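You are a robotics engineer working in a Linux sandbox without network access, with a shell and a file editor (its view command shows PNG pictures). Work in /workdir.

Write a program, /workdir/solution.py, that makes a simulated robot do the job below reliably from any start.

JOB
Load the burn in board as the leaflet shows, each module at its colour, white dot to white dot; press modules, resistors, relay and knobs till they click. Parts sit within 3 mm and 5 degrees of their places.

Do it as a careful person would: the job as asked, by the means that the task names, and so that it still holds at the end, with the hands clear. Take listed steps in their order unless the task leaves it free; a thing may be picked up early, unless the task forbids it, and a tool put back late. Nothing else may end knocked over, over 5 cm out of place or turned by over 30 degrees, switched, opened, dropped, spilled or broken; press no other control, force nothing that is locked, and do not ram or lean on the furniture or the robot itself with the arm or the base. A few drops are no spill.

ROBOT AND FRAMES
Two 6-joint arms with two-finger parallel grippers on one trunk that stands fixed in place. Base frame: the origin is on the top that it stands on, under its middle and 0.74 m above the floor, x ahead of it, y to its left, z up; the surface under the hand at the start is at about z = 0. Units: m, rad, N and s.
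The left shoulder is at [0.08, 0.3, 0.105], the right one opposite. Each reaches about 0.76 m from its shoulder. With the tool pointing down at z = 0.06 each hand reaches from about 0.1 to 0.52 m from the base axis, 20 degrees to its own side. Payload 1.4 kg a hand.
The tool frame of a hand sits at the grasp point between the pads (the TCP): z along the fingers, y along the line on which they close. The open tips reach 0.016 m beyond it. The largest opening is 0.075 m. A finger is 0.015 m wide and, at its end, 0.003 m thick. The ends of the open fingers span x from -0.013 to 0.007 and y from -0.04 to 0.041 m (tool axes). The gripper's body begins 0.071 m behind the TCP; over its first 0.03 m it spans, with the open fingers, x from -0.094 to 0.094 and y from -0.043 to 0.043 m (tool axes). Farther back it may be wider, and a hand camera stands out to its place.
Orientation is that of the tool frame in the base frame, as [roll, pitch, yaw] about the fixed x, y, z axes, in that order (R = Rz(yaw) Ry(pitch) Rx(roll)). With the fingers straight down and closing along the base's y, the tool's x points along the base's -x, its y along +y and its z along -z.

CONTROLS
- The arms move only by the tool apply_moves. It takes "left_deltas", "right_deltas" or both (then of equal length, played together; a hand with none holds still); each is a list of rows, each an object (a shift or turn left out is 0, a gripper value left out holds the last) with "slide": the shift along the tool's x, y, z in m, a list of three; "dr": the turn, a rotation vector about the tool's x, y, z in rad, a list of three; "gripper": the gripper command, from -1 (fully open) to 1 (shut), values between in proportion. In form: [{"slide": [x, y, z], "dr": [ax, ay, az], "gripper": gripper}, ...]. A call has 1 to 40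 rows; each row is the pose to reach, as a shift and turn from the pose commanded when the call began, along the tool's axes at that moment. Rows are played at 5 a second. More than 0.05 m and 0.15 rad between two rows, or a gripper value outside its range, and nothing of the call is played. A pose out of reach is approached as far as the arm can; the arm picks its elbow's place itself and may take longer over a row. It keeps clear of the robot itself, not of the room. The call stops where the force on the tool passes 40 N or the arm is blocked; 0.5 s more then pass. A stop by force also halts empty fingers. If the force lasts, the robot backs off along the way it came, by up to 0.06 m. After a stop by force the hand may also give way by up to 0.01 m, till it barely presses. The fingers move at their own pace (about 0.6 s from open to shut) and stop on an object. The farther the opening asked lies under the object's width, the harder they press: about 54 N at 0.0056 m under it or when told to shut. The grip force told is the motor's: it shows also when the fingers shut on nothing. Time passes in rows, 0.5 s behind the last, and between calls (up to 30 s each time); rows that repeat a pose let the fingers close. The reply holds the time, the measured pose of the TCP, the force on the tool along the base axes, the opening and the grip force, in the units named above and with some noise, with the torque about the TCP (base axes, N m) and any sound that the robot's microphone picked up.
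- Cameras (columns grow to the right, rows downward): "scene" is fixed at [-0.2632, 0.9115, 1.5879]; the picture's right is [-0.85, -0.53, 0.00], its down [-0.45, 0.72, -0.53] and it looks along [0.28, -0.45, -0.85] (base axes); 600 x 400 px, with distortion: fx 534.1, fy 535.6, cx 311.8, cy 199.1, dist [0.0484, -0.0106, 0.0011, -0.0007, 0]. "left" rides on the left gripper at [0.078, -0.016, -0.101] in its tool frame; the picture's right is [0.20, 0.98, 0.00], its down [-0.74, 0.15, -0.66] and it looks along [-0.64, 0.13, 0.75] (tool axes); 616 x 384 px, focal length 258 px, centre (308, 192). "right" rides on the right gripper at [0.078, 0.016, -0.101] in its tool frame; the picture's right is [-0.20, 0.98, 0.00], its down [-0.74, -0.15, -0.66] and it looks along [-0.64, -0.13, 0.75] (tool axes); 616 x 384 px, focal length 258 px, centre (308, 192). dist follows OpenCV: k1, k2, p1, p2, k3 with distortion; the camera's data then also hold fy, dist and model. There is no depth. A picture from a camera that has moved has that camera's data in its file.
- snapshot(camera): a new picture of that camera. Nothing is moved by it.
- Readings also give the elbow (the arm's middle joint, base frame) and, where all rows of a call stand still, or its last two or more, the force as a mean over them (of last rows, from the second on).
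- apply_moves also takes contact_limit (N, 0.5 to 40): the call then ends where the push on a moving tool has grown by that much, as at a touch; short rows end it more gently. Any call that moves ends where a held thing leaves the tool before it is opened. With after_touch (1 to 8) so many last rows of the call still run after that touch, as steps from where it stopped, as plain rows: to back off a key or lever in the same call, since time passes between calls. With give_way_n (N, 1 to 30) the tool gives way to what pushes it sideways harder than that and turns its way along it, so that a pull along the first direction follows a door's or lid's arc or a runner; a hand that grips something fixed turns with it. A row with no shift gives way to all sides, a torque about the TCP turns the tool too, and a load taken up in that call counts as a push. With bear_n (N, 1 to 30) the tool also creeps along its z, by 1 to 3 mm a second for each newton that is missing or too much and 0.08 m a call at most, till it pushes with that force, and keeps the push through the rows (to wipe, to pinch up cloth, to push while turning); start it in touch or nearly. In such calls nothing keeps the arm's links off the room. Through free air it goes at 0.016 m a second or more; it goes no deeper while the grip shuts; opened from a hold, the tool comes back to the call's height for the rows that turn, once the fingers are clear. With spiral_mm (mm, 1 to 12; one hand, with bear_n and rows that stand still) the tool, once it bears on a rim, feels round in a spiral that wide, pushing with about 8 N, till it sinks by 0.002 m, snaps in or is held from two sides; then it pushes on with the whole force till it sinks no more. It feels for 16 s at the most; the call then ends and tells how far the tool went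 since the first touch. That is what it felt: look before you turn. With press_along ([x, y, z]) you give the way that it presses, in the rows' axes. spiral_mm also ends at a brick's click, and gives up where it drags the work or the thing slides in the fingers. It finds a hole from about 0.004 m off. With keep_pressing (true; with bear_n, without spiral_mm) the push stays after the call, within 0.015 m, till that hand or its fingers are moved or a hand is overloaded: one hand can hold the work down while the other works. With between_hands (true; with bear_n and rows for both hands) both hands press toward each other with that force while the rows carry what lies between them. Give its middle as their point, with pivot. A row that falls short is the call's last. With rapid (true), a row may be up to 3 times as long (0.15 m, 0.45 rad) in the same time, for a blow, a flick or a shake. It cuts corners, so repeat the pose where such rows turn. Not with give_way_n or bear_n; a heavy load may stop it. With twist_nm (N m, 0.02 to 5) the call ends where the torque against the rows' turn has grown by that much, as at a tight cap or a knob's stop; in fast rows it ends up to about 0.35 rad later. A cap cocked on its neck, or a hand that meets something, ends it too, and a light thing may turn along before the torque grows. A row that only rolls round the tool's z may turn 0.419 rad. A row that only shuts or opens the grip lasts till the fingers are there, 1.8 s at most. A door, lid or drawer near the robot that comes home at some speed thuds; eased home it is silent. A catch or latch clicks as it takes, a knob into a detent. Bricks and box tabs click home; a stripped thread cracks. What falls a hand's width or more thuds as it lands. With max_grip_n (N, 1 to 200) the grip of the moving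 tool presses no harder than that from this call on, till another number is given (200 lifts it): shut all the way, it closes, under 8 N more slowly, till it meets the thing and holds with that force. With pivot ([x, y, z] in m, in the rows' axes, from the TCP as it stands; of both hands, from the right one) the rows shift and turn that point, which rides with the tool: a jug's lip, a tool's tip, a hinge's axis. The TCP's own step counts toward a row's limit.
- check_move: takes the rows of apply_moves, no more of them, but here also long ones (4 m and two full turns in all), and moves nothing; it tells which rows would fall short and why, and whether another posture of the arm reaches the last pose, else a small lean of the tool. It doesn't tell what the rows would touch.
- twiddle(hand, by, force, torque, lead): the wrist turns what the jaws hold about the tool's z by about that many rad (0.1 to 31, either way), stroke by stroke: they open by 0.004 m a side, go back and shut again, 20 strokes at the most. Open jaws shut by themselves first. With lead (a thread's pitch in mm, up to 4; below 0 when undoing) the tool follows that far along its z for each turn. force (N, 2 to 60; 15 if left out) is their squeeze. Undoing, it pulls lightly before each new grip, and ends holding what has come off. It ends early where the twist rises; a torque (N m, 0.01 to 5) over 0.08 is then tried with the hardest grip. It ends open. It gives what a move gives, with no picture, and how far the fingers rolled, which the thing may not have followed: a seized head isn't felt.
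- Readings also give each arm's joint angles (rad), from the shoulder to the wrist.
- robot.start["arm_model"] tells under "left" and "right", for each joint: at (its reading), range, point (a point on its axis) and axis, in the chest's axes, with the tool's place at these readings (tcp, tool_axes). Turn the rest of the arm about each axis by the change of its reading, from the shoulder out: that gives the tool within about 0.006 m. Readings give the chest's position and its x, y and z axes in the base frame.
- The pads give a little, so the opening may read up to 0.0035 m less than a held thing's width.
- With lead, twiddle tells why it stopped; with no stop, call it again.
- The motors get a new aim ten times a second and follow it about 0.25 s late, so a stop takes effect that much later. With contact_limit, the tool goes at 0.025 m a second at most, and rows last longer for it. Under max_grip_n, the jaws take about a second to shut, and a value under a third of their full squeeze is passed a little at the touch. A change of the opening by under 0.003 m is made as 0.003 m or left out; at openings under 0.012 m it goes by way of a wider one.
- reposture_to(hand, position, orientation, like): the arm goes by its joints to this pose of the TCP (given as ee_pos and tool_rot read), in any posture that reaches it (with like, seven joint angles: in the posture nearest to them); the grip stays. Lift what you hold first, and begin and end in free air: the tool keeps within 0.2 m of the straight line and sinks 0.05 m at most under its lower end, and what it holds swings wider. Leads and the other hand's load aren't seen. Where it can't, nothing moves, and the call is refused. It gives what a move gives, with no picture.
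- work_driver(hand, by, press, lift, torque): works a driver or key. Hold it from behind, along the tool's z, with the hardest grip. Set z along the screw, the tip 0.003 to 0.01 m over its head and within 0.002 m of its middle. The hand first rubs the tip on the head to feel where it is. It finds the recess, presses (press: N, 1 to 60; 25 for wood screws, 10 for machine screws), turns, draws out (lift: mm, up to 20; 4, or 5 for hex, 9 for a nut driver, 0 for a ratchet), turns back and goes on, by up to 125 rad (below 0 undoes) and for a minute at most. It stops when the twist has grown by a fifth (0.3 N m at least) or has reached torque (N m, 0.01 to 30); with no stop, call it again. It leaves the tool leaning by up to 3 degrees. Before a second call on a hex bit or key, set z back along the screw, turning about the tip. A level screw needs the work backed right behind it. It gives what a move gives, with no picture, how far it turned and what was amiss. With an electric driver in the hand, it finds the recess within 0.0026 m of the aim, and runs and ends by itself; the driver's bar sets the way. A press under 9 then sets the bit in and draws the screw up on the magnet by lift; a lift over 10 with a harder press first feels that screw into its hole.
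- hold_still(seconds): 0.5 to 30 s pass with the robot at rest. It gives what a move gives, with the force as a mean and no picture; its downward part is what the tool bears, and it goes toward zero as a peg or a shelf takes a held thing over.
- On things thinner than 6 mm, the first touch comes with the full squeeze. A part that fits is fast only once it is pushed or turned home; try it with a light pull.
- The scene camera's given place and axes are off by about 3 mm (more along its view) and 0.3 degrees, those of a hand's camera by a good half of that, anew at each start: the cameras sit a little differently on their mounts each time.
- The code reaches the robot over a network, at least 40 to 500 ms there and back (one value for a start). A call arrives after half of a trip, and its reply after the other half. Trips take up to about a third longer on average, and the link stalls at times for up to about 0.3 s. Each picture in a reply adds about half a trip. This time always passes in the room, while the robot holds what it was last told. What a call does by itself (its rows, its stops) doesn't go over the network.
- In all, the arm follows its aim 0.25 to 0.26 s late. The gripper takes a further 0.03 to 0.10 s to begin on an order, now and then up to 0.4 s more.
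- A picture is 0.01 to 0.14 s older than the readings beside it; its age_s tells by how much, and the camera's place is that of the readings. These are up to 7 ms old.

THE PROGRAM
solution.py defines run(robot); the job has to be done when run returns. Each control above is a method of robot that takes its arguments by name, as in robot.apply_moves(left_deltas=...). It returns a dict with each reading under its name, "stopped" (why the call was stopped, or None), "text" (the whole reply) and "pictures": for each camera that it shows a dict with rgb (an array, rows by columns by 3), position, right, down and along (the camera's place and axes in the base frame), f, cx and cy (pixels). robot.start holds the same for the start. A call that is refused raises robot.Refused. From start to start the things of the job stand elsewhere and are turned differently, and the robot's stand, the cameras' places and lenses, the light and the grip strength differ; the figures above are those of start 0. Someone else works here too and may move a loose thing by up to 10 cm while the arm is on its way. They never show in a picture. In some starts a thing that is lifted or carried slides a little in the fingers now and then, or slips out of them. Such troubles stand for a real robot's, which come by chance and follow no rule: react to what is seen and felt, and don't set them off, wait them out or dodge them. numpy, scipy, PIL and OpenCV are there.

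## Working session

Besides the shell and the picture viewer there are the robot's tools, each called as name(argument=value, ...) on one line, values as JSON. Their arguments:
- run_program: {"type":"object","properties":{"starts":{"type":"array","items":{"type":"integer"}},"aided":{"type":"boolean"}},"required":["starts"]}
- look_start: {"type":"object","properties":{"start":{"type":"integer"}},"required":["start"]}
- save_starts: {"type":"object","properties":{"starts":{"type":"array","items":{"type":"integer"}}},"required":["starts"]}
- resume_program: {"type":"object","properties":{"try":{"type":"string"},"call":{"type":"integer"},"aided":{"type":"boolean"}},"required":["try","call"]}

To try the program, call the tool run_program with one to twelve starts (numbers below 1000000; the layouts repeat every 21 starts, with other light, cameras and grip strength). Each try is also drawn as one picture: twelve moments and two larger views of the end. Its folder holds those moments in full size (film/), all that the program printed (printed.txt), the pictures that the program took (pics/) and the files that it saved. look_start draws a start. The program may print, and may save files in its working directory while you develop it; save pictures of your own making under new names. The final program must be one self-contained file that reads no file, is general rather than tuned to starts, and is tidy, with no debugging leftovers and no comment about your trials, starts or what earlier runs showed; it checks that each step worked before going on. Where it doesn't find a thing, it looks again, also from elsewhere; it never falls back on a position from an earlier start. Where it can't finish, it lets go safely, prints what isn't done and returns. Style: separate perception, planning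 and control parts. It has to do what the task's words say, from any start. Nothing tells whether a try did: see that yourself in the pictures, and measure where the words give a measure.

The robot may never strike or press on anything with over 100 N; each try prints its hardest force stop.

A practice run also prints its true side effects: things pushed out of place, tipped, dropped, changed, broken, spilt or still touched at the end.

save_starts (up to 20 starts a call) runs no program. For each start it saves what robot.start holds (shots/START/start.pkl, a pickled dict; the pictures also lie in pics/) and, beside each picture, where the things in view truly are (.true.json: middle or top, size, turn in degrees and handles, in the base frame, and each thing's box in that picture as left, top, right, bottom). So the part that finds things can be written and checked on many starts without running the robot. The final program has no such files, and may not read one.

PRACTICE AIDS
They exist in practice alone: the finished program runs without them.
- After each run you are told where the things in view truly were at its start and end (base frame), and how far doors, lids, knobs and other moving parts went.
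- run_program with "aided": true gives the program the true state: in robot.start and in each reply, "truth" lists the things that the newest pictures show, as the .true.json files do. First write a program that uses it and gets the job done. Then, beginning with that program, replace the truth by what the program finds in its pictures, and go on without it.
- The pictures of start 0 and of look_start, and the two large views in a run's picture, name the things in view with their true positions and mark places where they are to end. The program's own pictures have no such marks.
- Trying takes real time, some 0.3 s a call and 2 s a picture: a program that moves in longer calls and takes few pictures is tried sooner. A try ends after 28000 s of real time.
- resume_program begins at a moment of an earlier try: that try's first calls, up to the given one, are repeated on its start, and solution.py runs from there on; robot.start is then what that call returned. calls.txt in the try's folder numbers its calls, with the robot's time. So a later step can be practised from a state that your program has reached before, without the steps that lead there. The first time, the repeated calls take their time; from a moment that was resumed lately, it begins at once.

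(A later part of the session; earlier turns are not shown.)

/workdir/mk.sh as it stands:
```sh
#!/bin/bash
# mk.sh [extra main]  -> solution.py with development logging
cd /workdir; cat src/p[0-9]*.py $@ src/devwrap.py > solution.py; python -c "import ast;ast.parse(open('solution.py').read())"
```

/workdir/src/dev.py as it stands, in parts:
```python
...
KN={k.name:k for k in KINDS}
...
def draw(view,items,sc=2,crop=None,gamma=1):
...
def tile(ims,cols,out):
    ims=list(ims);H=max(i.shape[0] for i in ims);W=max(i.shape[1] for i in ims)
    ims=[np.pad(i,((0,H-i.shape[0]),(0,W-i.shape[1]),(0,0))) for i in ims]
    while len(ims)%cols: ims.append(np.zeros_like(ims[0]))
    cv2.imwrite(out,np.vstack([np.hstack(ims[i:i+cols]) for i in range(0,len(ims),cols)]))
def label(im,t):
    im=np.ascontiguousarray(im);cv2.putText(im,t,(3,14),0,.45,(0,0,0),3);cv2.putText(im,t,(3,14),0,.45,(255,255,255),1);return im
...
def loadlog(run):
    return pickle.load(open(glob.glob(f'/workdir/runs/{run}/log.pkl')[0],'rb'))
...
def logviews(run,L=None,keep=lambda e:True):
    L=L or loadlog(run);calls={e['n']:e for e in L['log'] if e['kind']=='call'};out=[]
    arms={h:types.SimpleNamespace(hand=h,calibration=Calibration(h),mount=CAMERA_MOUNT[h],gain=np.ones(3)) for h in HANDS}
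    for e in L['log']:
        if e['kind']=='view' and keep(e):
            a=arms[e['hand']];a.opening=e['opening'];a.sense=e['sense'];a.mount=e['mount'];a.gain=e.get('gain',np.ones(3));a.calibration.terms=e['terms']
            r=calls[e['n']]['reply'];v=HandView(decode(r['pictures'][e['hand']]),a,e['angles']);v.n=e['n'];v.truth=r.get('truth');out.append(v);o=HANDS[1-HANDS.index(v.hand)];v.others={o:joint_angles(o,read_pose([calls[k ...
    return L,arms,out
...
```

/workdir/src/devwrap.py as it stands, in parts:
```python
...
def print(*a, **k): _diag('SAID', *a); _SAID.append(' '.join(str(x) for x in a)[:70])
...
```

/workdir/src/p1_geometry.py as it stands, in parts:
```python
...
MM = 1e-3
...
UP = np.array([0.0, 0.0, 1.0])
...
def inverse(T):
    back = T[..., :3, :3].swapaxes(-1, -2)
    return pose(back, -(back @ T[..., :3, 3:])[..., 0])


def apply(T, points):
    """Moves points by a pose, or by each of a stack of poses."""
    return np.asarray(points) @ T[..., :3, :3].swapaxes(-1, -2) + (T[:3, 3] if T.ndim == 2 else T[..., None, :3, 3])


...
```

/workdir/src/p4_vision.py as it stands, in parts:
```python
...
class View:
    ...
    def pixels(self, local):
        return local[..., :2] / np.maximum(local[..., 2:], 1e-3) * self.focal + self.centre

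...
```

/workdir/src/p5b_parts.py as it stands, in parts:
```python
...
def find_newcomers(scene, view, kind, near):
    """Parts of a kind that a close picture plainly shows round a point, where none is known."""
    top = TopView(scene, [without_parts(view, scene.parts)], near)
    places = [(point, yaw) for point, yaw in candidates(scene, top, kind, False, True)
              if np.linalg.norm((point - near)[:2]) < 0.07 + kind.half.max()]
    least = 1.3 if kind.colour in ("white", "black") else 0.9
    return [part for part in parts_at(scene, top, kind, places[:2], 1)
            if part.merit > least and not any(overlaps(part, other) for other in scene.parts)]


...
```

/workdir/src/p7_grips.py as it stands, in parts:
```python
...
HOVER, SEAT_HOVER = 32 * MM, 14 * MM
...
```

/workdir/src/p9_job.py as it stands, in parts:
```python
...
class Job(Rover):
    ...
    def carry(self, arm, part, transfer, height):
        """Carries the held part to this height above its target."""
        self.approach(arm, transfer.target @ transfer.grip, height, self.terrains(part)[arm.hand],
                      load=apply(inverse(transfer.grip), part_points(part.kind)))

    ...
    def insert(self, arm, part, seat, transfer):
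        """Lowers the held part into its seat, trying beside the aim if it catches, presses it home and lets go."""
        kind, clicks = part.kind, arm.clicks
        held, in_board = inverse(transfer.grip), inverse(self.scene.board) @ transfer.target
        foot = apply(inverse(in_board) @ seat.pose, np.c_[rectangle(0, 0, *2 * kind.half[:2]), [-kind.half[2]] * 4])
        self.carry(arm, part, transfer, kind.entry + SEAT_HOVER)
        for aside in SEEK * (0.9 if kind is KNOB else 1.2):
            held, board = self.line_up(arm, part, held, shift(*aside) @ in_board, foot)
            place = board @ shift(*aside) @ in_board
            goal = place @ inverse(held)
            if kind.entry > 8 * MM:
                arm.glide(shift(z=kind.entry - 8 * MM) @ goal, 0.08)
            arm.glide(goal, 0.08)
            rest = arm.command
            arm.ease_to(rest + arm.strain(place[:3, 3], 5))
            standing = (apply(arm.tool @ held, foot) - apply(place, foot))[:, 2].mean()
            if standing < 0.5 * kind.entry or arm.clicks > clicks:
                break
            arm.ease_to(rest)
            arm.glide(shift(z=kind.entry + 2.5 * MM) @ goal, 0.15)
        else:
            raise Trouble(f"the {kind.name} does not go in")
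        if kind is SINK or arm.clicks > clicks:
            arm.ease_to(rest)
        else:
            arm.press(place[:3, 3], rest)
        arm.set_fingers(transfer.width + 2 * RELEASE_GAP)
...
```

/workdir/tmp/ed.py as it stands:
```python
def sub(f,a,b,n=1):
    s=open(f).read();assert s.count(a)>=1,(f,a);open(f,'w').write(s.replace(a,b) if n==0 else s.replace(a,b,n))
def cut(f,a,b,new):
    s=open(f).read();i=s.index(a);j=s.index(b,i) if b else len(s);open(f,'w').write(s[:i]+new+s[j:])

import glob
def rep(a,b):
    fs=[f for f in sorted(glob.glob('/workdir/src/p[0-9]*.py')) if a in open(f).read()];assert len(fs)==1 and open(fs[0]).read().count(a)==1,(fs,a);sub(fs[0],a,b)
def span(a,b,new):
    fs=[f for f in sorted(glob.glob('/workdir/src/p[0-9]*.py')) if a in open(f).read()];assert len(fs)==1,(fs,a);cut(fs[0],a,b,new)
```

View /workdir/tmp/a.png

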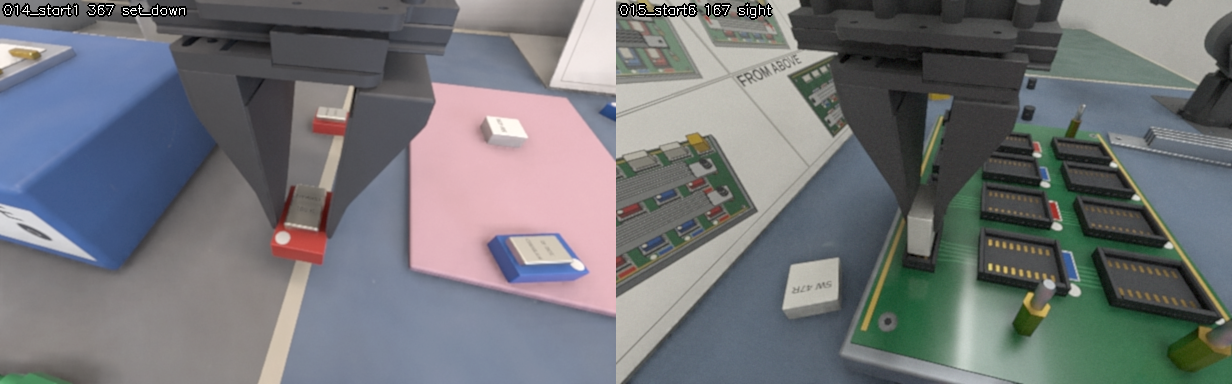

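View /workdir/tmp/b.png

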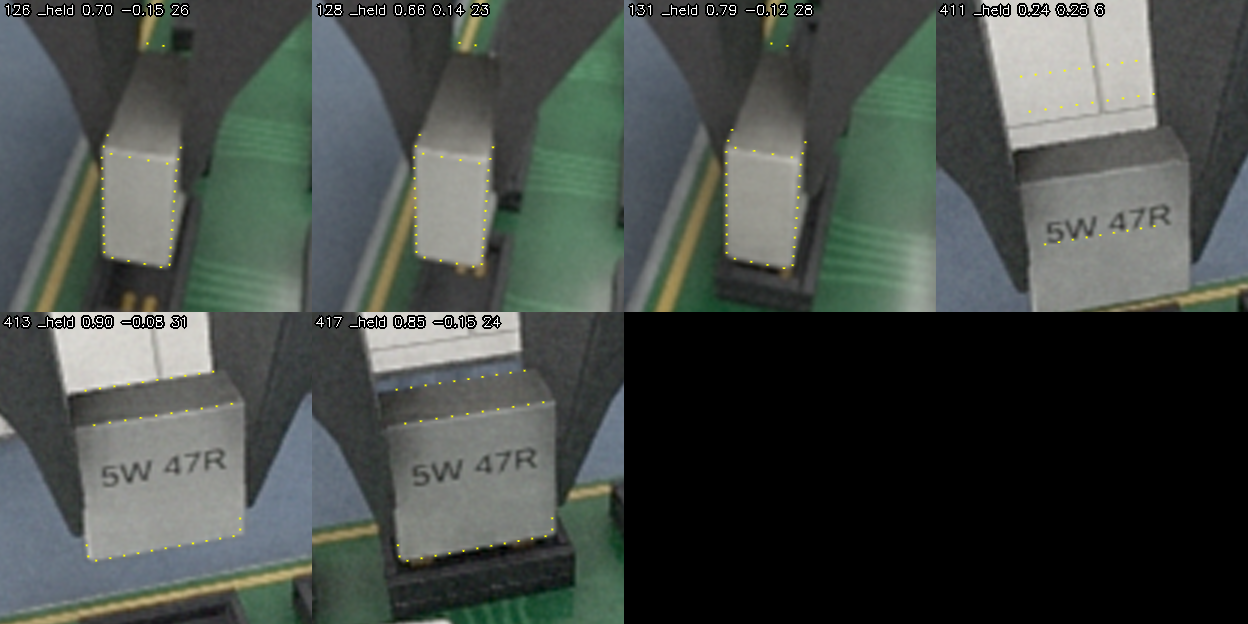

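```bash
cd /workdir; cat tmp/kt.py; python tmp/kt.py 015_start6 423 433 | cut -c1-130
```

```text
"trace of the held part's foot in the board frame: kt.py RUN lo hi"
import sys;sys.path.insert(0,'/workdir/src')
from dev import *
run=sys.argv[1];lo,hi=map(int,sys.argv[2:4])
L=loadlog(run);V={e['n']:e for e in L['log'] if e['kind']=='view'};H=B=None
for e in L['log']:
    if e['kind']=='plan' and e['transfer']: P=e
    if e['kind']=='fit' and e['f']=='fit_held': H=V[e['n']]['mount']@e['pose'];w=e['what'];q=e['quality']
    if e['kind']=='fit' and e['f']=='fit_loaded_board': B=e['camera']@e['pose']
    if not lo<=e.get('n',0)<=hi or H is None or B is None: continue
    inb=inverse(P['board'])@P['transfer']['target']
    def foot(T): 
        M=inverse(B)@T@H;f=apply(inverse(inb),inb[:3,3]-KN[w].half[2]*UP);return (apply(M,f)-apply(inb,f))/MM,np.degrees(gap(M,inb)[1] if w!='knob' else np.arccos(M[2,2]))
    if e['kind']=='fit' and e['f']=='fit_loaded_board':
        d,a=foot(e['camera']@inverse(V[e['n']]['mount']));print(e['n'],'SIGHT',d.round(1),'%.1f'%a)
    if e['kind']=='send':
        d,a=foot(e['tool']);print(e['n'],e['by'][:6],len(e['commands']),d.round(1),'%.1f'%a,'F',np.round(e['force']),'lag',((e['commands'][-1]-e['angles'])*1e3).round().astype(int))
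423 SIGHT [-0.3  0.5 11.3] 1.0
424 follow 4 [-0.4  0.4  9.1] 0.3 F [-4. -4. -1.] lag [  3  18 -18  13  -5 -11]
425 nudge 2 [-0.1  0.2  6.9] 0.4 F [-3. -3. -1.] lag [ 1 17 -4  1  0 10]
426 follow 6 [-0.7  1.1  0.7] 0.3 F [1. 2. 6.] lag [ -4  14  18 -12  12 -17]
427 ease_t 4 [-0.5  0.4 -0.2] 0.2 F [-0.  0.  9.] lag [ -4  40  35   1  20 -16]
428 ease_t 5 [-0.4 -0.  -1.3] 0.2 F [ 2.  2. 16.] lag [ -5  78  56  23  32 -17]
429 ease_t 4 [-0.2 -0.8 -2.5] 0.4 F [-1. -0. 20.] lag [ -5 111  73  43  42 -20]
430 ease_t 4 [ 1.2 -2.4 -4.9] 0.8 F [ 2.  2. 28.] lag [ -5 142  89  57  54 -22]
431 ease_t 4 [ 2.2 -4.  -9.9] 1.5 F [ 1.  1. 30.] lag [ -5 161 102  72  62 -21]
432 ease_t 4 [-0.6 -0.4 -0.8] 0.3 F [0. 2. 8.] lag [ -6 202 131  84  78 -21]
433 follow 6 [ 2.9 -4.5 19.2] 1.4 F [-3. -3. -2.] lag [  2 -15 -31   4   8   5]
```

```bash
cd /workdir; cat > tmp/st.py <<'E'
"standing heights at the 5 N probe, and what followed"
import sys;sys.path.insert(0,'/workdir/src')
from dev import *
import collections
R=collections.defaultdict(list)
for run in sys.argv[1:]:
    L=loadlog(run);V={e['n']:e for e in L['log'] if e['kind']=='view'};H=B=None;C={e['n']:e for e in L['log'] if e['kind']=='call'};S=[e for e in L['log'] if e['kind']=='send'];idx={id(e):i for i,e in enumerate(S)}
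    for e in L['log']:
        if e['kind']=='plan' and e['transfer']: P=e
        if e['kind']=='fit' and e['f']=='fit_held': H=V[e['n']]['mount']@e['pose'];w=e['what']
        if e['kind']=='fit' and e['f']=='fit_loaded_board': B=e['camera']@e['pose']
        if e['kind']=='send' and e['by']=='ease_to' and S[idx[id(e)]-1]['by']=='follow' and H is not None and B is not None:
            inb=inverse(P['board'])@P['transfer']['target'];M=inverse(B)@e['tool']@H;f=apply(inverse(inb),inb[:3,3]-KN[w].half[2]*UP);z=(apply(M,f)-apply(inb,f))[2]/MM
            i=idx[id(e)];k=0
            while i+k+1<len(S) and S[i+k+1]['by']=='ease_to': k+=1
            cl=[j for j in range(-1,k+1) if 'snap' in str(C[S[i+j]['n']]['reply'].get('heard'))]
            R[w.split()[-1]+(' w%.0f'%(P['transfer']['width']/MM) if w=='resistor' else '')].append((z,'c%d'%cl[0] if cl else '-' if k<2 else 'X'))
for w,r in R.items(): print(w,' '.join('%.1f%s'%x for x in sorted(r)))
E
python tmp/st.py 014_start0 014_start1 014_start2 014_start3 015_start4 015_start6
```

```text
resistor w12 -1.4c2 -1.3c2 -0.4c2 -0.1c2 2.7- 2.7- 2.9- 3.0- 3.2- 6.2- 6.2- 6.2- 6.5- 6.6- 6.6- 6.6- 6.7- 7.0-
relay -2.2c2 -1.1c2 -0.8c2 -0.5c2 -0.4c2 1.0X
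module -1.2c2 -1.0c0 -1.0c2 -0.9c2 -0.7c2 -0.5c1 -0.4c2 -0.4c2 -0.3c2 -0.2c2 -0.2X 0.0c2 0.1c2 0.1c2 0.1c2 0.1c2 0.2c2 0.2c2 0.2c2 0.2c2 0.4c2 0.5X 0.5c2 0.5c3 0.6c2 0.6c2 0.6c2 0.6c2 0.7c3 0.7c1 0.8c2 0.8X 1.0c3 1.0c1 1.1c2 1.3c2 1.3c2 1.3X 1.3c2 1.5c3 1.6c2 1.7c2 1.8c3 1.9c1 1.9c4 2.2X 2.2c2 2.4c3 2.5- 2.6- 2.8- 2.8- 2.9- 2.9- 3.1- 3.1- 3.2- 3.2- 3.3- 3.3- 3.4- 3.5- 3.5- 3.5- 3.7- 3.9- 4.0- 4.0- 4.1- 4.1- 4.1- 4.1- 4.2- 4.3- 4.4- 4.7-
sink -1.7- -1.4- -1.3- -1.2- -1.2- -1.2- -1.1- -1.0- -0.7- -0.1- 1.1- 10.3- 11.9- 12.7- 13.1- 13.5- 13.6- 13.6-
knob -0.8c1 -0.3c1 -0.1c0 -0.0c1 -0.0c1 0.1c1 0.2c2 0.2c5 0.3c0 0.3c1 0.3c4 0.4c0 0.4c1 0.5c1 0.6c1 0.7c1 0.8c1 1.4c1 1.5c0 3.5c1 4.6c1 5.2X 5.9- 6.1- 6.1- 6.2- 6.3- 6.4- 6.6- 6.6- 6.6- 6.6- 6.7- 6.7- 6.8- 6.8- 6.8- 6.9- 6.9- 6.9- 6.9- 6.9- 7.0- 7.0- 7.0- 7.0- 7.1- 7.1- 7.1- 7.1- 7.1- 7.1- 7.1- 7.1- 7.1- 7.1- 7.1- 7.2- 7.2- 7.2- 7.2- 7.2- 7.3- 7.3- 7.3- 7.3- 7.3- 7.3- 7.3- 7.3- 7.3- 7.4- 7.4- 7.4- 7.4- 7.4- 7.4- 7.4- 7.4- 7.4- 7.4- 7.5- 7.5- 7.5- 7.6- 7.6- 7.6- 7.6- 7.7- 7.7- 7.7- 7.7- 7.7- 7.7- 7.8- 7.9- 8.0- 8.1- 8.1- 8.1- 8.2- 8.2- 8.3- 8.5- 8.5- 8.6- 8.7- 8.7- 8.7- 8.8- 9.0- 9.0- 9.1- 9.2- 9.3- 9.5- 9.9- 10.0- 10.1- 10.1- 10.2- 10.3- 10.4- 10.5- 10.5- 10.8- 10.8- 11.2- 11.3- 11.5- 11.5- 11.6- 11.6- 12.5- 12.8- 13.0- 13.2-
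resistor w28 -1.7c2 -1.0c2 -0.6X -0.2c2 -0.2X 0.0c1 0.2c2 0.5c2 0.5c2 1.0X 1.1c2 3.4- 21.6c2
```

```bash
cd /workdir; PYTHONPATH=tmp python - <<'E'
from ed import *
rep('least = 1.3 if','least = 1.4 if')
rep('''        self.carry(arm, part, transfer, kind.entry + SEAT_HOVER)
        for aside''','''        self.carry(arm, part, transfer, kind.entry + SEAT_HOVER)
        height_error = 0.0
        for aside''')
rep('''            if standing < 0.5 * kind.entry or arm.clicks > clicks:
                break
''','''            if standing - height_error < 0.5 * kind.entry or arm.clicks > clicks:
                break
            height_error = np.clip(standing - kind.entry, height_error, 1.5 * MM)
''')
E
./mk.sh; python tmp/undef.py
```

```text
undefined set()
unused []
write-only attributes {'chain'}
unknown attributes set()
```

run_program(starts=[7,8,9,10,11,12,13,14], aided=true)

```text
start 7: the program ran to its end; ended at 1184 s after 696 calls; force stops 0; side effects: none; picture: runs/016_start7/film.png
truly, at the start (base frame, m): heat sink middle [0.297, -0.299, 0.011], turned 0.0 degrees; heat sink middle [0.403, -0.365, 0.011], turned -175.0 degrees; red hybrid module middle [0.248, 0.175, 0.015], turned -90.0 degrees; blue hybrid module middle [0.183, 0.086, 0.014], turned -126.0 degrees; blue hybrid module middle [0.297, 0.133, 0.015], turned -173.0 degrees; red hybrid module middle [0.261, 0.074, 0.009], turned -91.0 degrees; blue hybrid module middle [0.387, -0.017, 0.009], turned -45.0 degrees; red hybrid module middle [0.401, 0.186, 0.015], turned 82.0 degrees; blue hybrid module middle [0.185, 0.175, 0.015], turned -90.0 degrees; red hybrid module middle [0.248, 0.117, 0.015], turned -90.0 degrees; load resistor middle [0.337,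 0.33, 0.006], turned -7.0 degrees; load resistor middle [0.394, 0.049, 0.006], turned -140.0 degrees; load resistor middle [0.136, 0.145, 0.009], turned 115.0 degrees; load resistor middle [0.082, 0.044, 0.006], turned -74.0 degrees; push knob middle [0.38, -0.464, 0.009], turned 12.0 degrees; push knob middle [0.397, -0.229, 0.009], turned 56.0 degrees
truly, at the end (base frame, m): heat sink middle [0.262, -0.08, 0.052], turned 90.0 degrees; heat sink middle [0.194, -0.081, 0.052], turned -90.0 degrees; red hybrid module middle [0.262, -0.056, 0.033], turned -89.0 degrees; blue hybrid module middle [0.262, -0.104, 0.033], turned -91.0 degrees; blue hybrid module middle [0.194, -0.056, 0.033], turned -90.0 degrees; red hybrid module middle [0.194, -0.152, 0.033], turned -90.0 degrees; blue hybrid module middle [0.194, -0.104, 0.033], turned -90.0 degrees; red hybrid module middle [0.194, -0.008, 0.033], turned -90.0 degrees; blue hybrid module middle [0.262, -0.008, 0.033], turned -90.0 degrees; red hybrid module middle [0.262, -0.152, 0.033], turned -90.0 degrees; load resistor middle [0.318, -0.008, 0.038], turned 90.0 degrees; load resistor middle [0.318, -0.104, 0.038], turned -90.0 degrees; load resistor middle [0.318, -0.056, 0.038], turned 90.0 degrees; load resistor middle [0.318, -0.152, 0.038], turned -90.0 degrees; push knob middle [0.194, -0.188, 0.056], turned 59.0 degrees; push knob middle [0.262, -0.188, 0.056], turned -120.0 degrees
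calls 696 pics 103 sim 1184 cpu 97 {'moves': 26, 'tries': 22, 'taps': 1, 'searches': 0} said 1 ['resistor 3: the left arm fell short: stopped in row 3 (left hand): the'] []

start 8: the program ran to its end; ended at 1513 s after 831 calls; force stops 0; side effects: none; picture: runs/016_start8/film.png
truly, at the start (base frame, m): heat sink middle [0.378, -0.22, 0.011], turned 0.0 degrees; heat sink middle [0.222, -0.383, 0.011], turned 84.0 degrees; red hybrid module middle [0.352, 0.272, 0.015], turned -32.0 degrees; blue hybrid module middle [0.411, 0.225, 0.015], turned 90.0 degrees; red hybrid module middle [0.411, 0.167, 0.015], turned -90.0 degrees; blue hybrid module middle [0.5, 0.179, 0.015], turned 104.0 degrees; red hybrid module middle [0.516, 0.237, 0.012], turned -100.0 degrees; blue hybrid module middle [0.242, 0.217, 0.012], turned 36.0 degrees; red hybrid module middle [0.348, 0.167, 0.015], turned -90.0 degrees; load resistor middle [0.402, 0.397, 0.006], turned 179.0 degrees; load resistor middle [0.638, 0.196, 0.006], turned -42.0 degrees; load resistor middle [0.189, 0.116, 0.006], turned 149.0 degrees; load resistor middle [0.557, 0.324, 0.006], turned 7.0 degrees; push knob middle [0.612, -0.353, 0.009], turned -43.0 degrees; push knob middle [0.34, -0.26, 0.009], turned -8.0 degrees; push knob middle [0.467, -0.024, 0.009], turned -151.0 degrees
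truly, at the end (base frame, m): heat sink middle [0.362, -0.03, 0.052], turned 90.0 degrees; heat sink middle [0.293, -0.031, 0.052], turned -90.0 degrees; red hybrid module middle [0.294, 0.042, 0.033], turned -90.0 degrees; blue hybrid module middle [0.294, -0.054, 0.033], turned -90.0 degrees; blue hybrid module middle [0.362, 0.042, 0.033], turned -89.0 degrees; red hybrid module middle [0.362, -0.102, 0.033], turned -90.0 degrees; blue hybrid module middle [0.362, -0.054, 0.033], turned -90.0 degrees; red hybrid module middle [0.362, -0.006, 0.033], turned -90.0 degrees; blue hybrid module middle [0.294, -0.006, 0.033], turned -90.0 degrees; red hybrid module middle [0.294, -0.102, 0.033], turned -90.0 degrees; load resistor middle [0.418, 0.042, 0.038], turned 91.0 degrees; load resistor middle [0.418, -0.054, 0.038], turned 90.0 degrees; load resistor middle [0.418, -0.102, 0.038], turned -90.0 degrees; load resistor middle [0.418, -0.006, 0.038], turned 91.0 degrees; push knob middle [0.362, -0.138, 0.056], turned -169.0 degrees; push knob middle [0.294, 0.078, 0.056], turned 148.0 degrees
calls 831 pics 121 sim 1513 cpu 97 {'moves': 31, 'tries': 26, 'taps': 1, 'searches': 0} said 2 ['resistor 3: the resistor in the fingers and the board do not both show', 'blue module 2: the blue module has slid too far in the fingers'] []

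start 9: the program ran to its end; ended at 1353 s after 794 calls; force stops 0; side effects: none; picture: runs/016_start9/film.png
truly, at the start (base frame, m): heat sink middle [0.38, -0.219, 0.011], turned 0.0 degrees; heat sink middle [0.263, -0.439, 0.011], turned -130.0 degrees; red hybrid module middle [0.312, 0.337, 0.009], turned -102.0 degrees; blue hybrid module middle [0.285, 0.167, 0.015], turned -90.0 degrees; blue hybrid module middle [0.386, 0.256, 0.015], turned 168.0 degrees; red hybrid module middle [0.426, 0.195, 0.015], turned -46.0 degrees; blue hybrid module middle [0.488, 0.144, 0.015], turned -94.0 degrees; red hybrid module middle [0.551, 0.322, 0.009], turned 7.0 degrees; blue hybrid module middle [0.325, 0.226, 0.015], turned -165.0 degrees; red hybrid module middle [0.348, 0.167, 0.015], turned -90.0 degrees; load resistor middle [0.479, 0.101, 0.006], turned 24.0 degrees; load resistor middle [0.1, 0.05, 0.006], turned 44.0 degrees; load resistor middle [0.203, 0.154, 0.006], turned -5.0 degrees; load resistor middle [0.345, 0.387, 0.006], turned 74.0 degrees; push knob middle [0.216, 0.075, 0.009], turned 33.0 degrees; push knob middle [0.623, -0.332, 0.009], turned -48.0 degrees
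truly, at the end (base frame, m): heat sink middle [0.361, -0.03, 0.052], turned 90.0 degrees; heat sink middle [0.294, -0.03, 0.052], turned -90.0 degrees; red hybrid module middle [0.294, 0.042, 0.033], turned -90.0 degrees; blue hybrid module middle [0.362, -0.054, 0.033], turned -90.0 degrees; blue hybrid module middle [0.362, 0.042, 0.033], turned -90.0 degrees; red hybrid module middle [0.362, -0.102, 0.033], turned -90.0 degrees; blue hybrid module middle [0.294, -0.054, 0.033], turned -90.0 degrees; red hybrid module middle [0.362, -0.006, 0.033], turned -90.0 degrees; blue hybrid module middle [0.294, -0.006, 0.033], turned -91.0 degrees; red hybrid module middle [0.294, -0.102, 0.033], turned -90.0 degrees; load resistor middle [0.418, -0.054, 0.038], turned 89.0 degrees; load resistor middle [0.418, -0.102, 0.038], turned 90.0 degrees; load resistor middle [0.418, -0.006, 0.038], turned 90.0 degrees; load resistor middle [0.418, 0.042, 0.038], turned 90.0 degrees; push knob middle [0.362, 0.078, 0.056], turned -20.0 degrees; push knob middle [0.362, -0.138, 0.056], turned -83.0 degrees
calls 794 pics 123 sim 1353 cpu 112 {'moves': 32, 'tries': 22, 'taps': 0, 'searches': 1} said 6 ['resistor 3: the resistor is not where it was', 'resistor 3: the right arm fell short: row 1 (row 1: the arm would meet', 'resistor 3: the resistor has slid too far in the fingers'] ['knob 2: the knob is not where it was']

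start 10: the program ran to its end; ended at 1250 s after 744 calls; force stops 0; side effects: none; picture: runs/016_start10/film.png
truly, at the start (base frame, m): heat sink middle [0.264, -0.104, 0.011], turned -9.0 degrees; heat sink middle [0.459, -0.36, 0.011], turned -166.0 degrees; red hybrid module middle [0.338, 0.319, 0.015], turned -93.0 degrees; blue hybrid module middle [0.272, 0.264, 0.015], turned -93.0 degrees; blue hybrid module middle [0.401, 0.315, 0.015], turned 87.0 degrees; red hybrid module middle [0.427, 0.255, 0.015], turned -175.0 degrees; blue hybrid module middle [0.478, 0.255, 0.015], turned -91.0 degrees; red hybrid module middle [0.594, 0.365, 0.009], turned -4.0 degrees; blue hybrid module middle [0.272, 0.403, 0.015], turned -5.0 degrees; red hybrid module middle [0.335, 0.261, 0.015], turned -93.0 degrees; load resistor middle [0.341, 0.466, 0.006], turned -86.0 degrees; load resistor middle [0.464, 0.336, 0.012], turned 178.0 degrees; load resistor middle [0.547, 0.424, 0.006], turned 121.0 degrees; load resistor middle [0.204, 0.498, 0.006], turned 155.0 degrees; push knob middle [0.324, -0.209, 0.009], turned -1.0 degrees; push knob middle [0.21, -0.244, 0.009], turned -33.0 degrees
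truly, at the end (base frame, m): heat sink middle [0.362, 0.07, 0.052], turned -90.0 degrees; heat sink middle [0.294, 0.069, 0.052], turned -90.0 degrees; red hybrid module middle [0.362, 0.094, 0.033], turned -90.0 degrees; blue hybrid module middle [0.362, 0.046, 0.033], turned -90.0 degrees; blue hybrid module middle [0.294, 0.094, 0.033], turned -90.0 degrees; blue hybrid module middle [0.294, 0.046, 0.033], turned -90.0 degrees; red hybrid module middle [0.294, 0.142, 0.033], turned -90.0 degrees; blue hybrid module middle [0.362, 0.142, 0.033], turned -91.0 degrees; load resistor middle [0.418, -0.002, 0.038], turned 90.0 degrees; load resistor middle [0.418, 0.046, 0.038], turned 89.0 degrees; load resistor middle [0.418, 0.094, 0.038], turned 90.0 degrees; load resistor middle [0.418, 0.142, 0.038], turned 90.0 degrees; push knob middle [0.362, 0.178, 0.056], turned -81.0 degrees; push knob middle [0.294, 0.178, 0.056], turned -18.0 degrees; push knob middle [0.362, -0.038, 0.056], turned 140.0 degrees; relay middle [0.418, -0.044, 0.04], turned -90.0 degrees
calls 744 pics 113 sim 1250 cpu 91 {'moves': 31, 'tries': 21, 'taps': 0, 'searches': 0} said 3 ['resistor 1: the resistor in the fingers and the board do not both show', 'resistor 2: the resistor is not home', 'resistor 2: the resistor is not where it was'] []

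start 11: the program ran to its end; ended at 2338 s after 1257 calls; force stops 0; side effects: none; picture: runs/016_start11/film.png
truly, at the start (base frame, m): heat sink middle [0.186, -0.157, 0.011], turned -69.0 degrees; heat sink middle [0.291, -0.361, 0.011], turned 168.0 degrees; red hybrid module middle [0.348, 0.225, 0.015], turned -90.0 degrees; blue hybrid module middle [0.429, 0.229, 0.015], turned -3.0 degrees; red hybrid module middle [0.441, 0.156, 0.015], turned -126.0 degrees; blue hybrid module middle [0.499, 0.108, 0.009], turned -11.0 degrees; red hybrid module middle [0.5, 0.203, 0.015], turned 10.0 degrees; blue hybrid module middle [0.294, 0.296, 0.015], turned 37.0 degrees; red hybrid module middle [0.348, 0.167, 0.015], turned -90.0 degrees; load resistor middle [0.185, 0.107, 0.006], turned 40.0 degrees; load resistor middle [0.424, 0.349, 0.006], turned -68.0 degrees; load resistor middle [0.553, 0.331, 0.006], turned 157.0 degrees; load resistor middle [0.469, -0.037, 0.006], turned -110.0 degrees; push knob middle [0.334, -0.286, 0.009], turned -152.0 degrees; push knob middle [0.541, -0.287, 0.009], turned 137.0 degrees; push knob middle [0.461, -0.325, 0.009], turned -134.0 degrees
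truly, at the end (base frame, m): heat sink middle [0.363, -0.029, 0.052], turned -90.0 degrees; heat sink middle [0.295, -0.031, 0.052], turned -90.0 degrees; blue hybrid module middle [0.362, -0.054, 0.033], turned -90.0 degrees; blue hybrid module middle [0.294, -0.006, 0.033], turned -90.0 degrees; red hybrid module middle [0.294, -0.102, 0.033], turned -90.0 degrees; blue hybrid module middle [0.294, -0.054, 0.033], turned -90.0 degrees; red hybrid module middle [0.362, -0.006, 0.033], turned -90.0 degrees; red hybrid module middle [0.362, -0.102, 0.033], turned -90.0 degrees; load resistor middle [0.418, -0.054, 0.038], turned 90.0 degrees; load resistor middle [0.418, -0.006, 0.038], turned 91.0 degrees; load resistor middle [0.418, 0.042, 0.038], turned -90.0 degrees; load resistor middle [0.418, -0.102, 0.038], turned 91.0 degrees; push knob middle [0.362, 0.078, 0.056], turned -164.0 degrees; push knob middle [0.362, -0.138, 0.056], turned 108.0 degrees; push knob middle [0.294, -0.138, 0.056], turned 103.0 degrees; relay middle [0.418, -0.144, 0.04], turned -90.0 degrees
calls 1257 pics 201 sim 2338 cpu 221 {'moves': 32, 'tries': 46, 'taps': 0, 'searches': 9} said 14 ['resistor 1: the resistor in the fingers and the board do not both show', 'resistor 4: the fingers did not close on the resistor', 'resistor 4: the resistor is not where it was'] ['resistor 4: the resistor is not home']

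start 12: the program ran to its end; ended at 1790 s after 944 calls; force stops 0; side effects: none; picture: runs/016_start12/film.png
truly, at the start (base frame, m): heat sink middle [0.474, -0.205, 0.011], turned -100.0 degrees; heat sink middle [0.213, -0.319, 0.011], turned 95.0 degrees; red hybrid module middle [0.357, 0.225, 0.015], turned 98.0 degrees; blue hybrid module middle [0.187, 0.038, 0.009], turned -85.0 degrees; blue hybrid module middle [0.411, 0.175, 0.015], turned 90.0 degrees; red hybrid module middle [0.411, 0.117, 0.015], turned -90.0 degrees; blue hybrid module middle [0.471, 0.076, 0.012], turned -27.0 degrees; red hybrid module middle [0.519, 0.169, 0.012], turned -65.0 degrees; blue hybrid module middle [0.155, 0.097, 0.009], turned -151.0 degrees; red hybrid module middle [0.307, 0.126, 0.015], turned 158.0 degrees; load resistor middle [0.193, 0.177, 0.006], turned -12.0 degrees; load resistor middle [0.284, 0.23, 0.012], turned -29.0 degrees; load resistor middle [0.467, -0.046, 0.006], turned 121.0 degrees; load resistor middle [0.41, 0.263, 0.011], turned 121.0 degrees; push knob middle [0.413, -0.346, 0.009], turned -60.0 degrees; push knob middle [0.313, -0.368, 0.009], turned 18.0 degrees
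truly, at the end (base frame, m): heat sink middle [0.362, -0.08, 0.052], turned -90.0 degrees; heat sink middle [0.295, -0.081, 0.052], turned -90.0 degrees; red hybrid module middle [0.294, -0.008, 0.033], turned -90.0 degrees; blue hybrid module middle [0.294, -0.104, 0.033], turned -90.0 degrees; blue hybrid module middle [0.362, -0.008, 0.033], turned -89.0 degrees; red hybrid module middle [0.294, -0.152, 0.033], turned -89.0 degrees; blue hybrid module middle [0.362, -0.104, 0.033], turned -89.0 degrees; red hybrid module middle [0.362, -0.056, 0.033], turned -90.0 degrees; blue hybrid module middle [0.294, -0.056, 0.033], turned -90.0 degrees; red hybrid module middle [0.362, -0.152, 0.033], turned -90.0 degrees; load resistor middle [0.418, -0.104, 0.038], turned 90.0 degrees; load resistor middle [0.418, -0.056, 0.038], turned 90.0 degrees; load resistor middle [0.418, -0.152, 0.038], turned 90.0 degrees; load resistor middle [0.418, -0.008, 0.038], turned 91.0 degrees; push knob middle [0.362, -0.188, 0.056], turned -31.0 degrees; push knob middle [0.294, -0.188, 0.056], turned 53.0 degrees
calls 944 pics 145 sim 1790 cpu 151 {'moves': 32, 'tries': 26, 'taps': 2, 'searches': 1} said 6 ['resistor 2: the resistor has slid too far in the fingers', 'resistor 2: the resistor in the fingers and the board do not both show', 'resistor 2: the resistor in the fingers and the board do not both show'] ['red module 2: the left arm fell short: stopped in row 5 (left hand): t']

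start 13: the program ran to its end; ended at 1656 s after 917 calls; force stops 0; side effects: none; picture: runs/016_start13/film.png
truly, at the start (base frame, m): heat sink middle [0.38, -0.255, 0.011], turned -2.0 degrees; heat sink middle [0.552, -0.389, 0.011], turned 94.0 degrees; red hybrid module middle [0.314, 0.261, 0.015], turned 123.0 degrees; blue hybrid module middle [0.143, 0.004, 0.009], turned 66.0 degrees; blue hybrid module middle [0.378, 0.306, 0.015], turned 112.0 degrees; red hybrid module middle [0.473, 0.166, 0.009], turned -8.0 degrees; blue hybrid module middle [0.498, 0.237, 0.015], turned 9.0 degrees; red hybrid module middle [0.463, 0.279, 0.015], turned 101.0 degrees; blue hybrid module middle [0.164, 0.135, 0.009], turned -57.0 degrees; red hybrid module middle [0.302, 0.155, 0.013], turned 140.0 degrees; load resistor middle [0.645, 0.226, 0.006], turned 0.0 degrees; load resistor middle [0.084, 0.121, 0.006], turned 104.0 degrees; load resistor middle [0.559, 0.288, 0.006], turned 165.0 degrees; load resistor middle [0.352, 0.212, 0.012], turned 70.0 degrees; push knob middle [0.395, -0.323, 0.009], turned 52.0 degrees; push knob middle [0.201, -0.177, 0.009], turned 143.0 degrees
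truly, at the end (base frame, m): heat sink middle [0.361, -0.031, 0.052], turned 90.0 degrees; heat sink middle [0.294, -0.029, 0.052], turned 90.0 degrees; red hybrid module middle [0.362, -0.006, 0.033], turned -90.0 degrees; blue hybrid module middle [0.294, -0.054, 0.033], turned -90.0 degrees; blue hybrid module middle [0.362, 0.042, 0.033], turned -89.0 degrees; red hybrid module middle [0.362, -0.102, 0.033], turned -89.0 degrees; blue hybrid module middle [0.294, -0.006, 0.033], turned -89.0 degrees; red hybrid module middle [0.294, 0.042, 0.033], turned -89.0 degrees; blue hybrid module middle [0.362, -0.054, 0.033], turned -90.0 degrees; red hybrid module middle [0.294, -0.102, 0.033], turned -90.0 degrees; load resistor middle [0.418, -0.102, 0.038], turned -90.0 degrees; load resistor middle [0.418, -0.054, 0.038], turned 90.0 degrees; load resistor middle [0.418, 0.042, 0.038], turned 90.0 degrees; load resistor middle [0.418, -0.006, 0.038], turned -90.0 degrees; push knob middle [0.294, 0.078, 0.056], turned -134.0 degrees; push knob middle [0.362, 0.078, 0.056], turned -79.0 degrees
calls 917 pics 134 sim 1656 cpu 176 {'moves': 33, 'tries': 22, 'taps': 6, 'searches': 2} said 8 ['resistor 1: no clear way for the left arm', 'resistor 4: no resistor is found within reach', 'resistor 4: no resistor is found within reach'] ['red module 4: the red module in the fingers and the board do not both ']

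start 14: the program ran to its end; ended at 1456 s after 803 calls; force stops 0; side effects: none; picture: runs/016_start14/film.png
truly, at the start (base frame, m): heat sink middle [0.384, -0.213, 0.011], turned 0.0 degrees; heat sink middle [0.357, -0.316, 0.011], turned -8.0 degrees; red hybrid module middle [0.348, 0.225, 0.015], turned -90.0 degrees; blue hybrid module middle [0.285, 0.167, 0.015], turned -90.0 degrees; blue hybrid module middle [0.411, 0.225, 0.015], turned 90.0 degrees; red hybrid module middle [0.411, 0.167, 0.015], turned -90.0 degrees; blue hybrid module middle [0.467, 0.179, 0.015], turned -90.0 degrees; red hybrid module middle [0.668, 0.262, 0.009], turned 108.0 degrees; blue hybrid module middle [0.285, 0.225, 0.015], turned -90.0 degrees; red hybrid module middle [0.348, 0.167, 0.015], turned -90.0 degrees; load resistor middle [0.189, 0.069, 0.006], turned 103.0 degrees; load resistor middle [0.528, 0.361, 0.006], turned -39.0 degrees; load resistor middle [0.369, 0.369, 0.006], turned -28.0 degrees; load resistor middle [0.486, 0.096, 0.006], turned -167.0 degrees; push knob middle [0.207, -0.37, 0.009], turned 76.0 degrees; push knob middle [0.19, -0.159, 0.009], turned 63.0 degrees
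truly, at the end (base frame, m): heat sink middle [0.363, -0.03, 0.052], turned 90.0 degrees; heat sink middle [0.294, -0.031, 0.052], turned 90.0 degrees; red hybrid module middle [0.294, 0.042, 0.033], turned -90.0 degrees; red hybrid module middle [0.294, -0.102, 0.033], turned -90.0 degrees; blue hybrid module middle [0.362, -0.054, 0.033], turned -90.0 degrees; blue hybrid module middle [0.362, 0.042, 0.033], turned -90.0 degrees; red hybrid module middle [0.362, -0.102, 0.033], turned -90.0 degrees; load resistor middle [0.418, -0.102, 0.038], turned -91.0 degrees; load resistor middle [0.418, -0.006, 0.038], turned 90.0 degrees; load resistor middle [0.418, 0.042, 0.038], turned 90.0 degrees; load resistor middle [0.418, -0.054, 0.038], turned -90.0 degrees; push knob middle [0.362, 0.078, 0.056], turned 138.0 degrees; push knob middle [0.362, -0.138, 0.056], turned 83.0 degrees; push knob middle [0.294, -0.138, 0.056], turned -80.0 degrees; relay middle [0.418, -0.144, 0.04], turned -90.0 degrees; antistatic pad middle [0.382, 0.224, 0.003], turned -90.0 degrees
calls 803 pics 119 sim 1456 cpu 99 {'moves': 29, 'tries': 25, 'taps': 0, 'searches': 2} said 4 ['resistor 3: the resistor has slid too far in the fingers', 'relay 1: the relay is not where it was', 'relay 1: the relay is not where it was'] ['red module 2: the red module is not where it was']
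```

```bash
cd /workdir; cat > tmp/said.sh <<'E'
#!/bin/bash
for r in "$@"; do echo "== $r $(grep -c 'home 1' runs/$r/diag.txt)"; grep "SAID\|NEWC\|tap \|REFUSED" runs/$r/diag.txt | sed 's/ SAID//; s/ the / /g; s/hybrid //; s/ in fingers and board do not both show/ NOSHOW/; s/ module/M/g; s/resistor/R/g; s/is not where it was/GONE/; s/fell short: stopped in row//; s/(hand on something.*//' | cut -c1-75 | paste -sd'|' ; done
E
chmod +x tmp/said.sh; tmp/said.sh $(ls runs | grep ^016)
```

```text
== 016_start10 19
88 R 1: R NOSHOW|170 R 2: R is not home|172 R 2: R GONE
== 016_start11 19
93 R 1: R NOSHOW|257 R 4: fingers did not close on R|265 R 4: R GONE|274 R 4: R GONE|278 R 4: R GONE|287 R 4: R GONE|296 R 4: R GONE|305 R 4: R GONE|378 blueM 1: blueM has slid too far in fingers|596 R 4: R GONE|605 R 4: R GONE|625 R 4: R GONE|629 R 4: R GONE|692 R 4: R is not home
== 016_start12 19
127   tap True|157 R 2: R has slid too far in fingers|196 R 2: R NOSHOW|215 R 2: R NOSHOW|245 R 2: right arm  4 (right hand): arm was blocked |494 redM 1: redM GONE|599 redM 2: left arm  5 (left hand): arm was blocked; commanded pose is now|698   tap True
== 016_start13 19
65 R 1: no clear way for left arm|126   tap True|219 R 4: no R is found within reach|225 R 4: no R is found within reach|231 R 4: R cannot be reached|330   tap True|357 redM 1: redM has slid too far in fingers|427   tap True|471   tap True|523   tap True|565   tap True|573 blueM 4: no clear way for right arm|611 blueM 4: left arm  1 (left hand): arm was blocked |664 redM 4: redM NOSHOW
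== 016_start14 19
65   NEWCOMER redM [0.369 0.27  0.015] 1.70 l0.79+1.0|165 R 3: R has slid too far in fingers|270 relay 1: relay GONE|277 relay 1: relay GONE|423 redM 2: redM GONE
== 016_start7 19
164 R 3: left arm  3 (left hand): arm was blocked; commanded pose is now me|386   tap True
== 016_start8 19
215 R 3: R NOSHOW|410 blueM 2: blueM has slid too far in fingers|539   tap True
== 016_start9 19
144 R 3: R GONE|164 R 3: right arm fell short: row 1 (row 1: arm would meet robot's body; s|188 R 3: R has slid too far in fingers|212 R 3: R NOSHOW|530 blueM 4: left arm cannot reach there|690 knob 2: knob GONE
```

```bash
cd /workdir; cat > tmp/sh.py <<'E'
"sh.py scale half run:n,.. : the fit_held of the views at or before n"
import sys;sys.path.insert(0,'/workdir/src')
from dev import *
sc=float(sys.argv[1]);h=int(sys.argv[2]);ims=[]
for a in sys.argv[3:]:
    run,ns=a.split(':');L=loadlog(run);F=[e for e in L['log'] if e['kind']=='fit' and e['what']];es=[[e for e in F if e['n']<=int(n)][-1] for n in ns.split(',')]
    L,arms,vs=logviews(run,L,lambda e:e['n'] in [x['n'] for x in es]);V={v.n:v for v in vs}
    for e in es:
        v=V[e['n']];u=v.pixels(e['pose'][:3,3]);B=[b for b in L['log'] if b['kind']=='fit' and b['n']==e['n'] and not b['what']]
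        ims.append(label(draw(v,[(KN[e['what']].shape,e['pose'])],sc,(*u,h,h),1.3),'%s:%d %.2f %.2f %d %s'%(run[9:],e['n'],e['quality'],e['match'],e['count'],'B%.2f/%d'%(B[0]['quality'],B[0]['count']) if B else '')))
tile(ims,max(1,int(1250/ims[0].shape[1])),'/workdir/tmp/a.png')
E
python tmp/sh.py 2 62 016_start10:88 016_start11:93,378 016_start12:157,196,215 016_start13:357,664 016_start14:165 016_start8:215,410 016_start9:188,212
```

```text
(no output)
```

View /workdir/tmp/a.png

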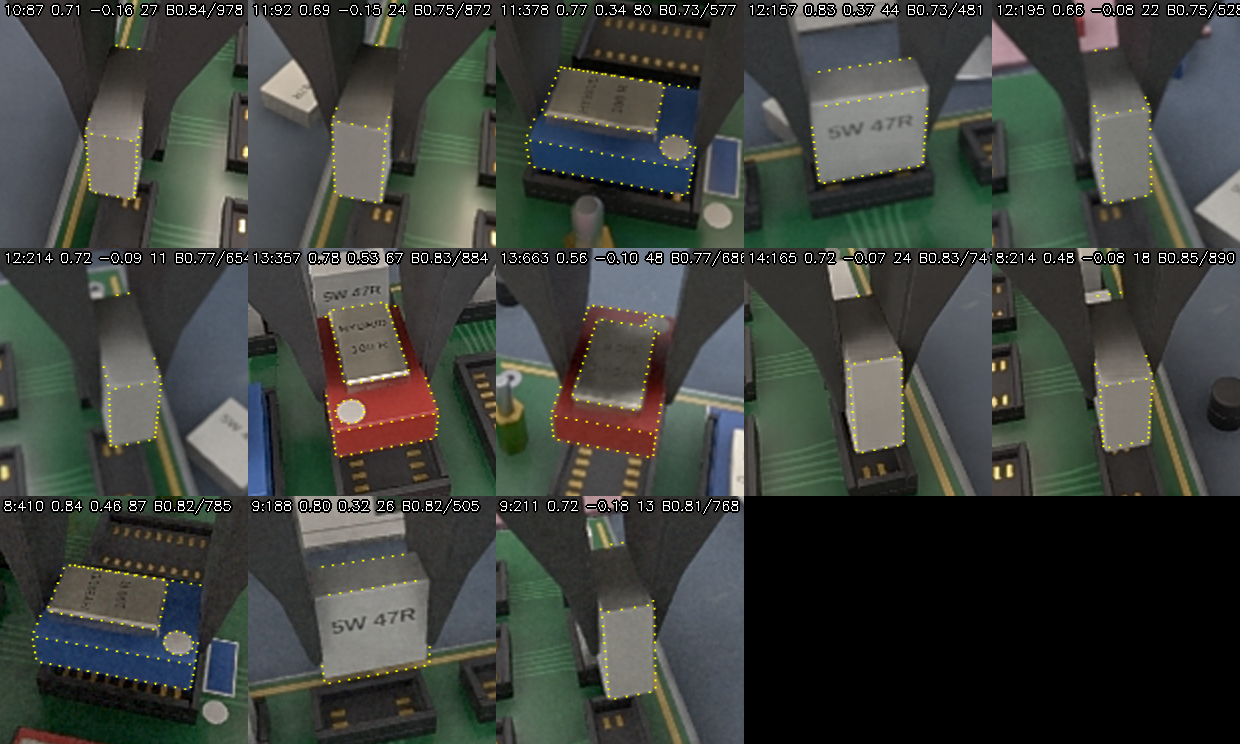

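```bash
cd /workdir; for a in "7 159 165" "12 239 245" "12 593 599" "13 606 611" "13 316 322" "13 413 419" "10 158 169"; do set -- $a; echo "-- $1 $(awk -v n=$3 '$1<=n && /pick/' runs/016_start$1/diag.txt | tail -1 | cut -c1-80)"; python tmp/kt.py 016_start$1 $2 $3 | sed 's/lag.*//; s/  */ /g'| paste -sd' '; done; grep -h "blocked" runs/016_start{7,13}/diag.txt | head -3 | cut -c1-300
```

```text
-- 7 150  pick resistor left at 0.326 0.199 0.020 tilt 5>5 w28 cost 1.8 final 1 l0.85
159 ease_t 4 [-2.7 -1.9 0.7] 0.5 F [-2. 1. 9.]  160 ease_t 5 [-3.8 -2.8 0.2] 0.8 F [-2. 1. 14.]  161 ease_t 5 [-4.8 -3.5 -1.7] 1.0 F [-1. -1. 22.]  162 ease_t 4 [-6.5 -5. -5.9] 1.9 F [-2. 0. 25.]  163 ease_t 4 [-7.1 -5.6 -8.2] 2.3 F [-1. -3. 31.]  164 ease_t 4 [-3.9 -3.7 -0.8] 1.1 F [-0. -1. 5.]  165 follow 6 [-6.7 -5.2 17.1] 2.4 F [-3. 6. -2.] 
-- 12 229  pick resistor right at 0.197 0.126 0.014 tilt 0>0 w12 cost 1.9 final 1 l0.6
239 follow 6 [ 0.4 -0.2 0.2] 0.1 F [ 0. -1. 2.]  240 ease_t 4 [ 0.8 0. -0.7] 0.4 F [ 0. -1. 9.]  241 ease_t 5 [ 1.1 -0.8 -1.7] 0.6 F [-1. -0. 15.]  242 ease_t 4 [ 2.1 -2.3 -3.6] 0.9 F [ 0. -0. 21.]  243 ease_t 4 [ 2.9 -4.3 -6.7] 1.5 F [ 0. -0. 25.]  244 ease_t 4 [ 3.5 -5.2 -9.6] 1.9 F [ 1. 0. 30.]  245 ease_t 4 [ 1.1 -0.7 -1.9] 0.8 F [ 0. -1. 6.] 
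-- 12 579  pick red module left at 0.298 0.134 0.014 tilt 15>15 w26 cost 3.5 final 1 l
593 follow 6 [-0.1 0.6 0.8] 0.5 F [ 2. -6. 2.]  594 ease_t 5 [-0.3 -0. -1.7] 0.3 F [ 3. -7. 6.]  595 ease_t 5 [-0.7 -1. -3.2] 0.4 F [-2. 3. 8.]  596 ease_t 5 [-0.3 -2.1 -4.5] 0.7 F [ 1. -1. 15.]  597 ease_t 5 [-0.9 -3.4 -6.5] 1.1 F [-1. 3. 20.]  598 ease_t 5 [ -1.6 -5.5 -10.3] 1.7 F [ 1. -2. 25.]  599 ease_t 5 [ 0.7 -2.4 -3.6] 0.9 F [-1. -0. 6.] 
-- 13 586  pick blue module left at 0.156 0.024 0.008 tilt 5>5 w26 cost 2.2 final 1 l0
606 ease_t 5 [-0.4 -2. 1.6] 0.4 F [-2. -1. 17.]  607 ease_t 4 [-2.2 -3.3 -1. ] 0.9 F [-1. 1. 23.]  608 ease_t 4 [-3.5 -5.2 -5.5] 1.8 F [-0. 0. 25.]  609 ease_t 4 [-4. -5.9 -6.8] 2.0 F [-0. -2. 31.]  610 ease_t 4 [-4. -6.3 -7.7] 2.1 F [-2. -0. 36.]  611 ease_t 9 [-0.6 -3.8 1.1] 0.9 F [-0. -0. 7.] 
-- 13 296  pick blue module left at 0.373 0.301 0.013 tilt 0>0 w40 cost 2.0 final 1 l0
316 follow 7 [-1.9 1.5 30.7] 1.0 F [-2. 1. -2.]  317 SIGHT [-1.2 1.2 31. ] 1.0 318 follow 8 [-1.3 1.7 24.4] 28.4 F [ 4. -3. 1.]  319 SIGHT [-1.8 2.4 24.2] 28.4 320 follow 5 [-1. -0.6 14.7] 28.4 F [ 4. -4. 2.]  321 nudge 2 [-1.2 -0.4 14.2] 29.0 F [-1. 1. 2.]  322 nudge 2 [-1.4 -0.5 14.5] 29.4 F [-1. 2. 1.] 
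-- 13 398  pick blue module right at 0.158 0.132 0.009 tilt 5>5 w40 cost 2.1 final 1 l
413 ease_t 4 [-1.2 -0.5 -3.5] 0.1 F [-1. -2. 19.]  414 ease_t 4 [-0.5 -1.5 -5.2] 0.4 F [ 2. -0. 23.]  415 ease_t 6 [ 0. 0.4 -1.7] 0.6 F [-0. -1. 4.]  416 set_fi 3 [-0.1 0.2 -1.7] 0.6 F [-0. -0. 1.]  417 follow 7 [-0.3 -0.3 29.6] 0.6 F [ 0. 1. -2.]  418 SIGHT [-0. -0.1 28.5] 0.7 419 follow 12 [ 0.8 0.1 26.5] 58.6 F [-5. -3. -2.] 
-- 10 148  pick resistor left at 0.158 0.129 0.014 tilt 10>10 w28 cost 1.4 final 1 l0.
158 SIGHT [-0.3 1.5 7.3] 0.9 159 nudge 2 [0.3 0.1 7.2] 0.4 F [ 1. 0. -1.]  160 follow 6 [ 0.2 -0.9 2.3] 0.2 F [ 5. -2. 3.]  161 ease_t 4 [-0. -1.4 1.8] 0.2 F [ 4. -3. 8.]  162 ease_t 4 [-0.3 -1.8 0.9] 0.2 F [ 3. -2. 12.]  163 ease_t 4 [-0.5 -2.2 0.4] 0.3 F [ 1. -2. 17.]  164 ease_t 4 [-1.2 -2.8 -0.4] 0.5 F [ 0. -2. 23.]  165 ease_t 4 [-1.8 -4.4 -2.2] 0.8 F [ 2. -3. 26.]  166 ease_t 4 [-2.4 -5.2 -5. ] 1.1 F [ 2. -2. 31.]  167 ease_t 8 [ 0.2 -1.3 2.1] 0.5 F [ 1. -1. -0.]  168 set_fi 3 [ 0.5 -1.5 2.2] 0.6 F [ 1. -2. 0.]  169 follow 6 [ 0.4 -1.6 33.5] 0.5 F [-1. 1. -2.] 
164    call apply_moves {'stopped': 'stopped in row 3 (left hand): the arm was blocked; the commanded pose is now the measured one'}
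164 SAID resistor 3: the left arm fell short: stopped in row 3 (left hand): the arm was blocked; the commanded pose is now the measured one
611    call apply_moves {'stopped': 'stopped in row 1 (left hand): the arm was blocked (hand on something outside); the commanded pose is now the measured one'}
```

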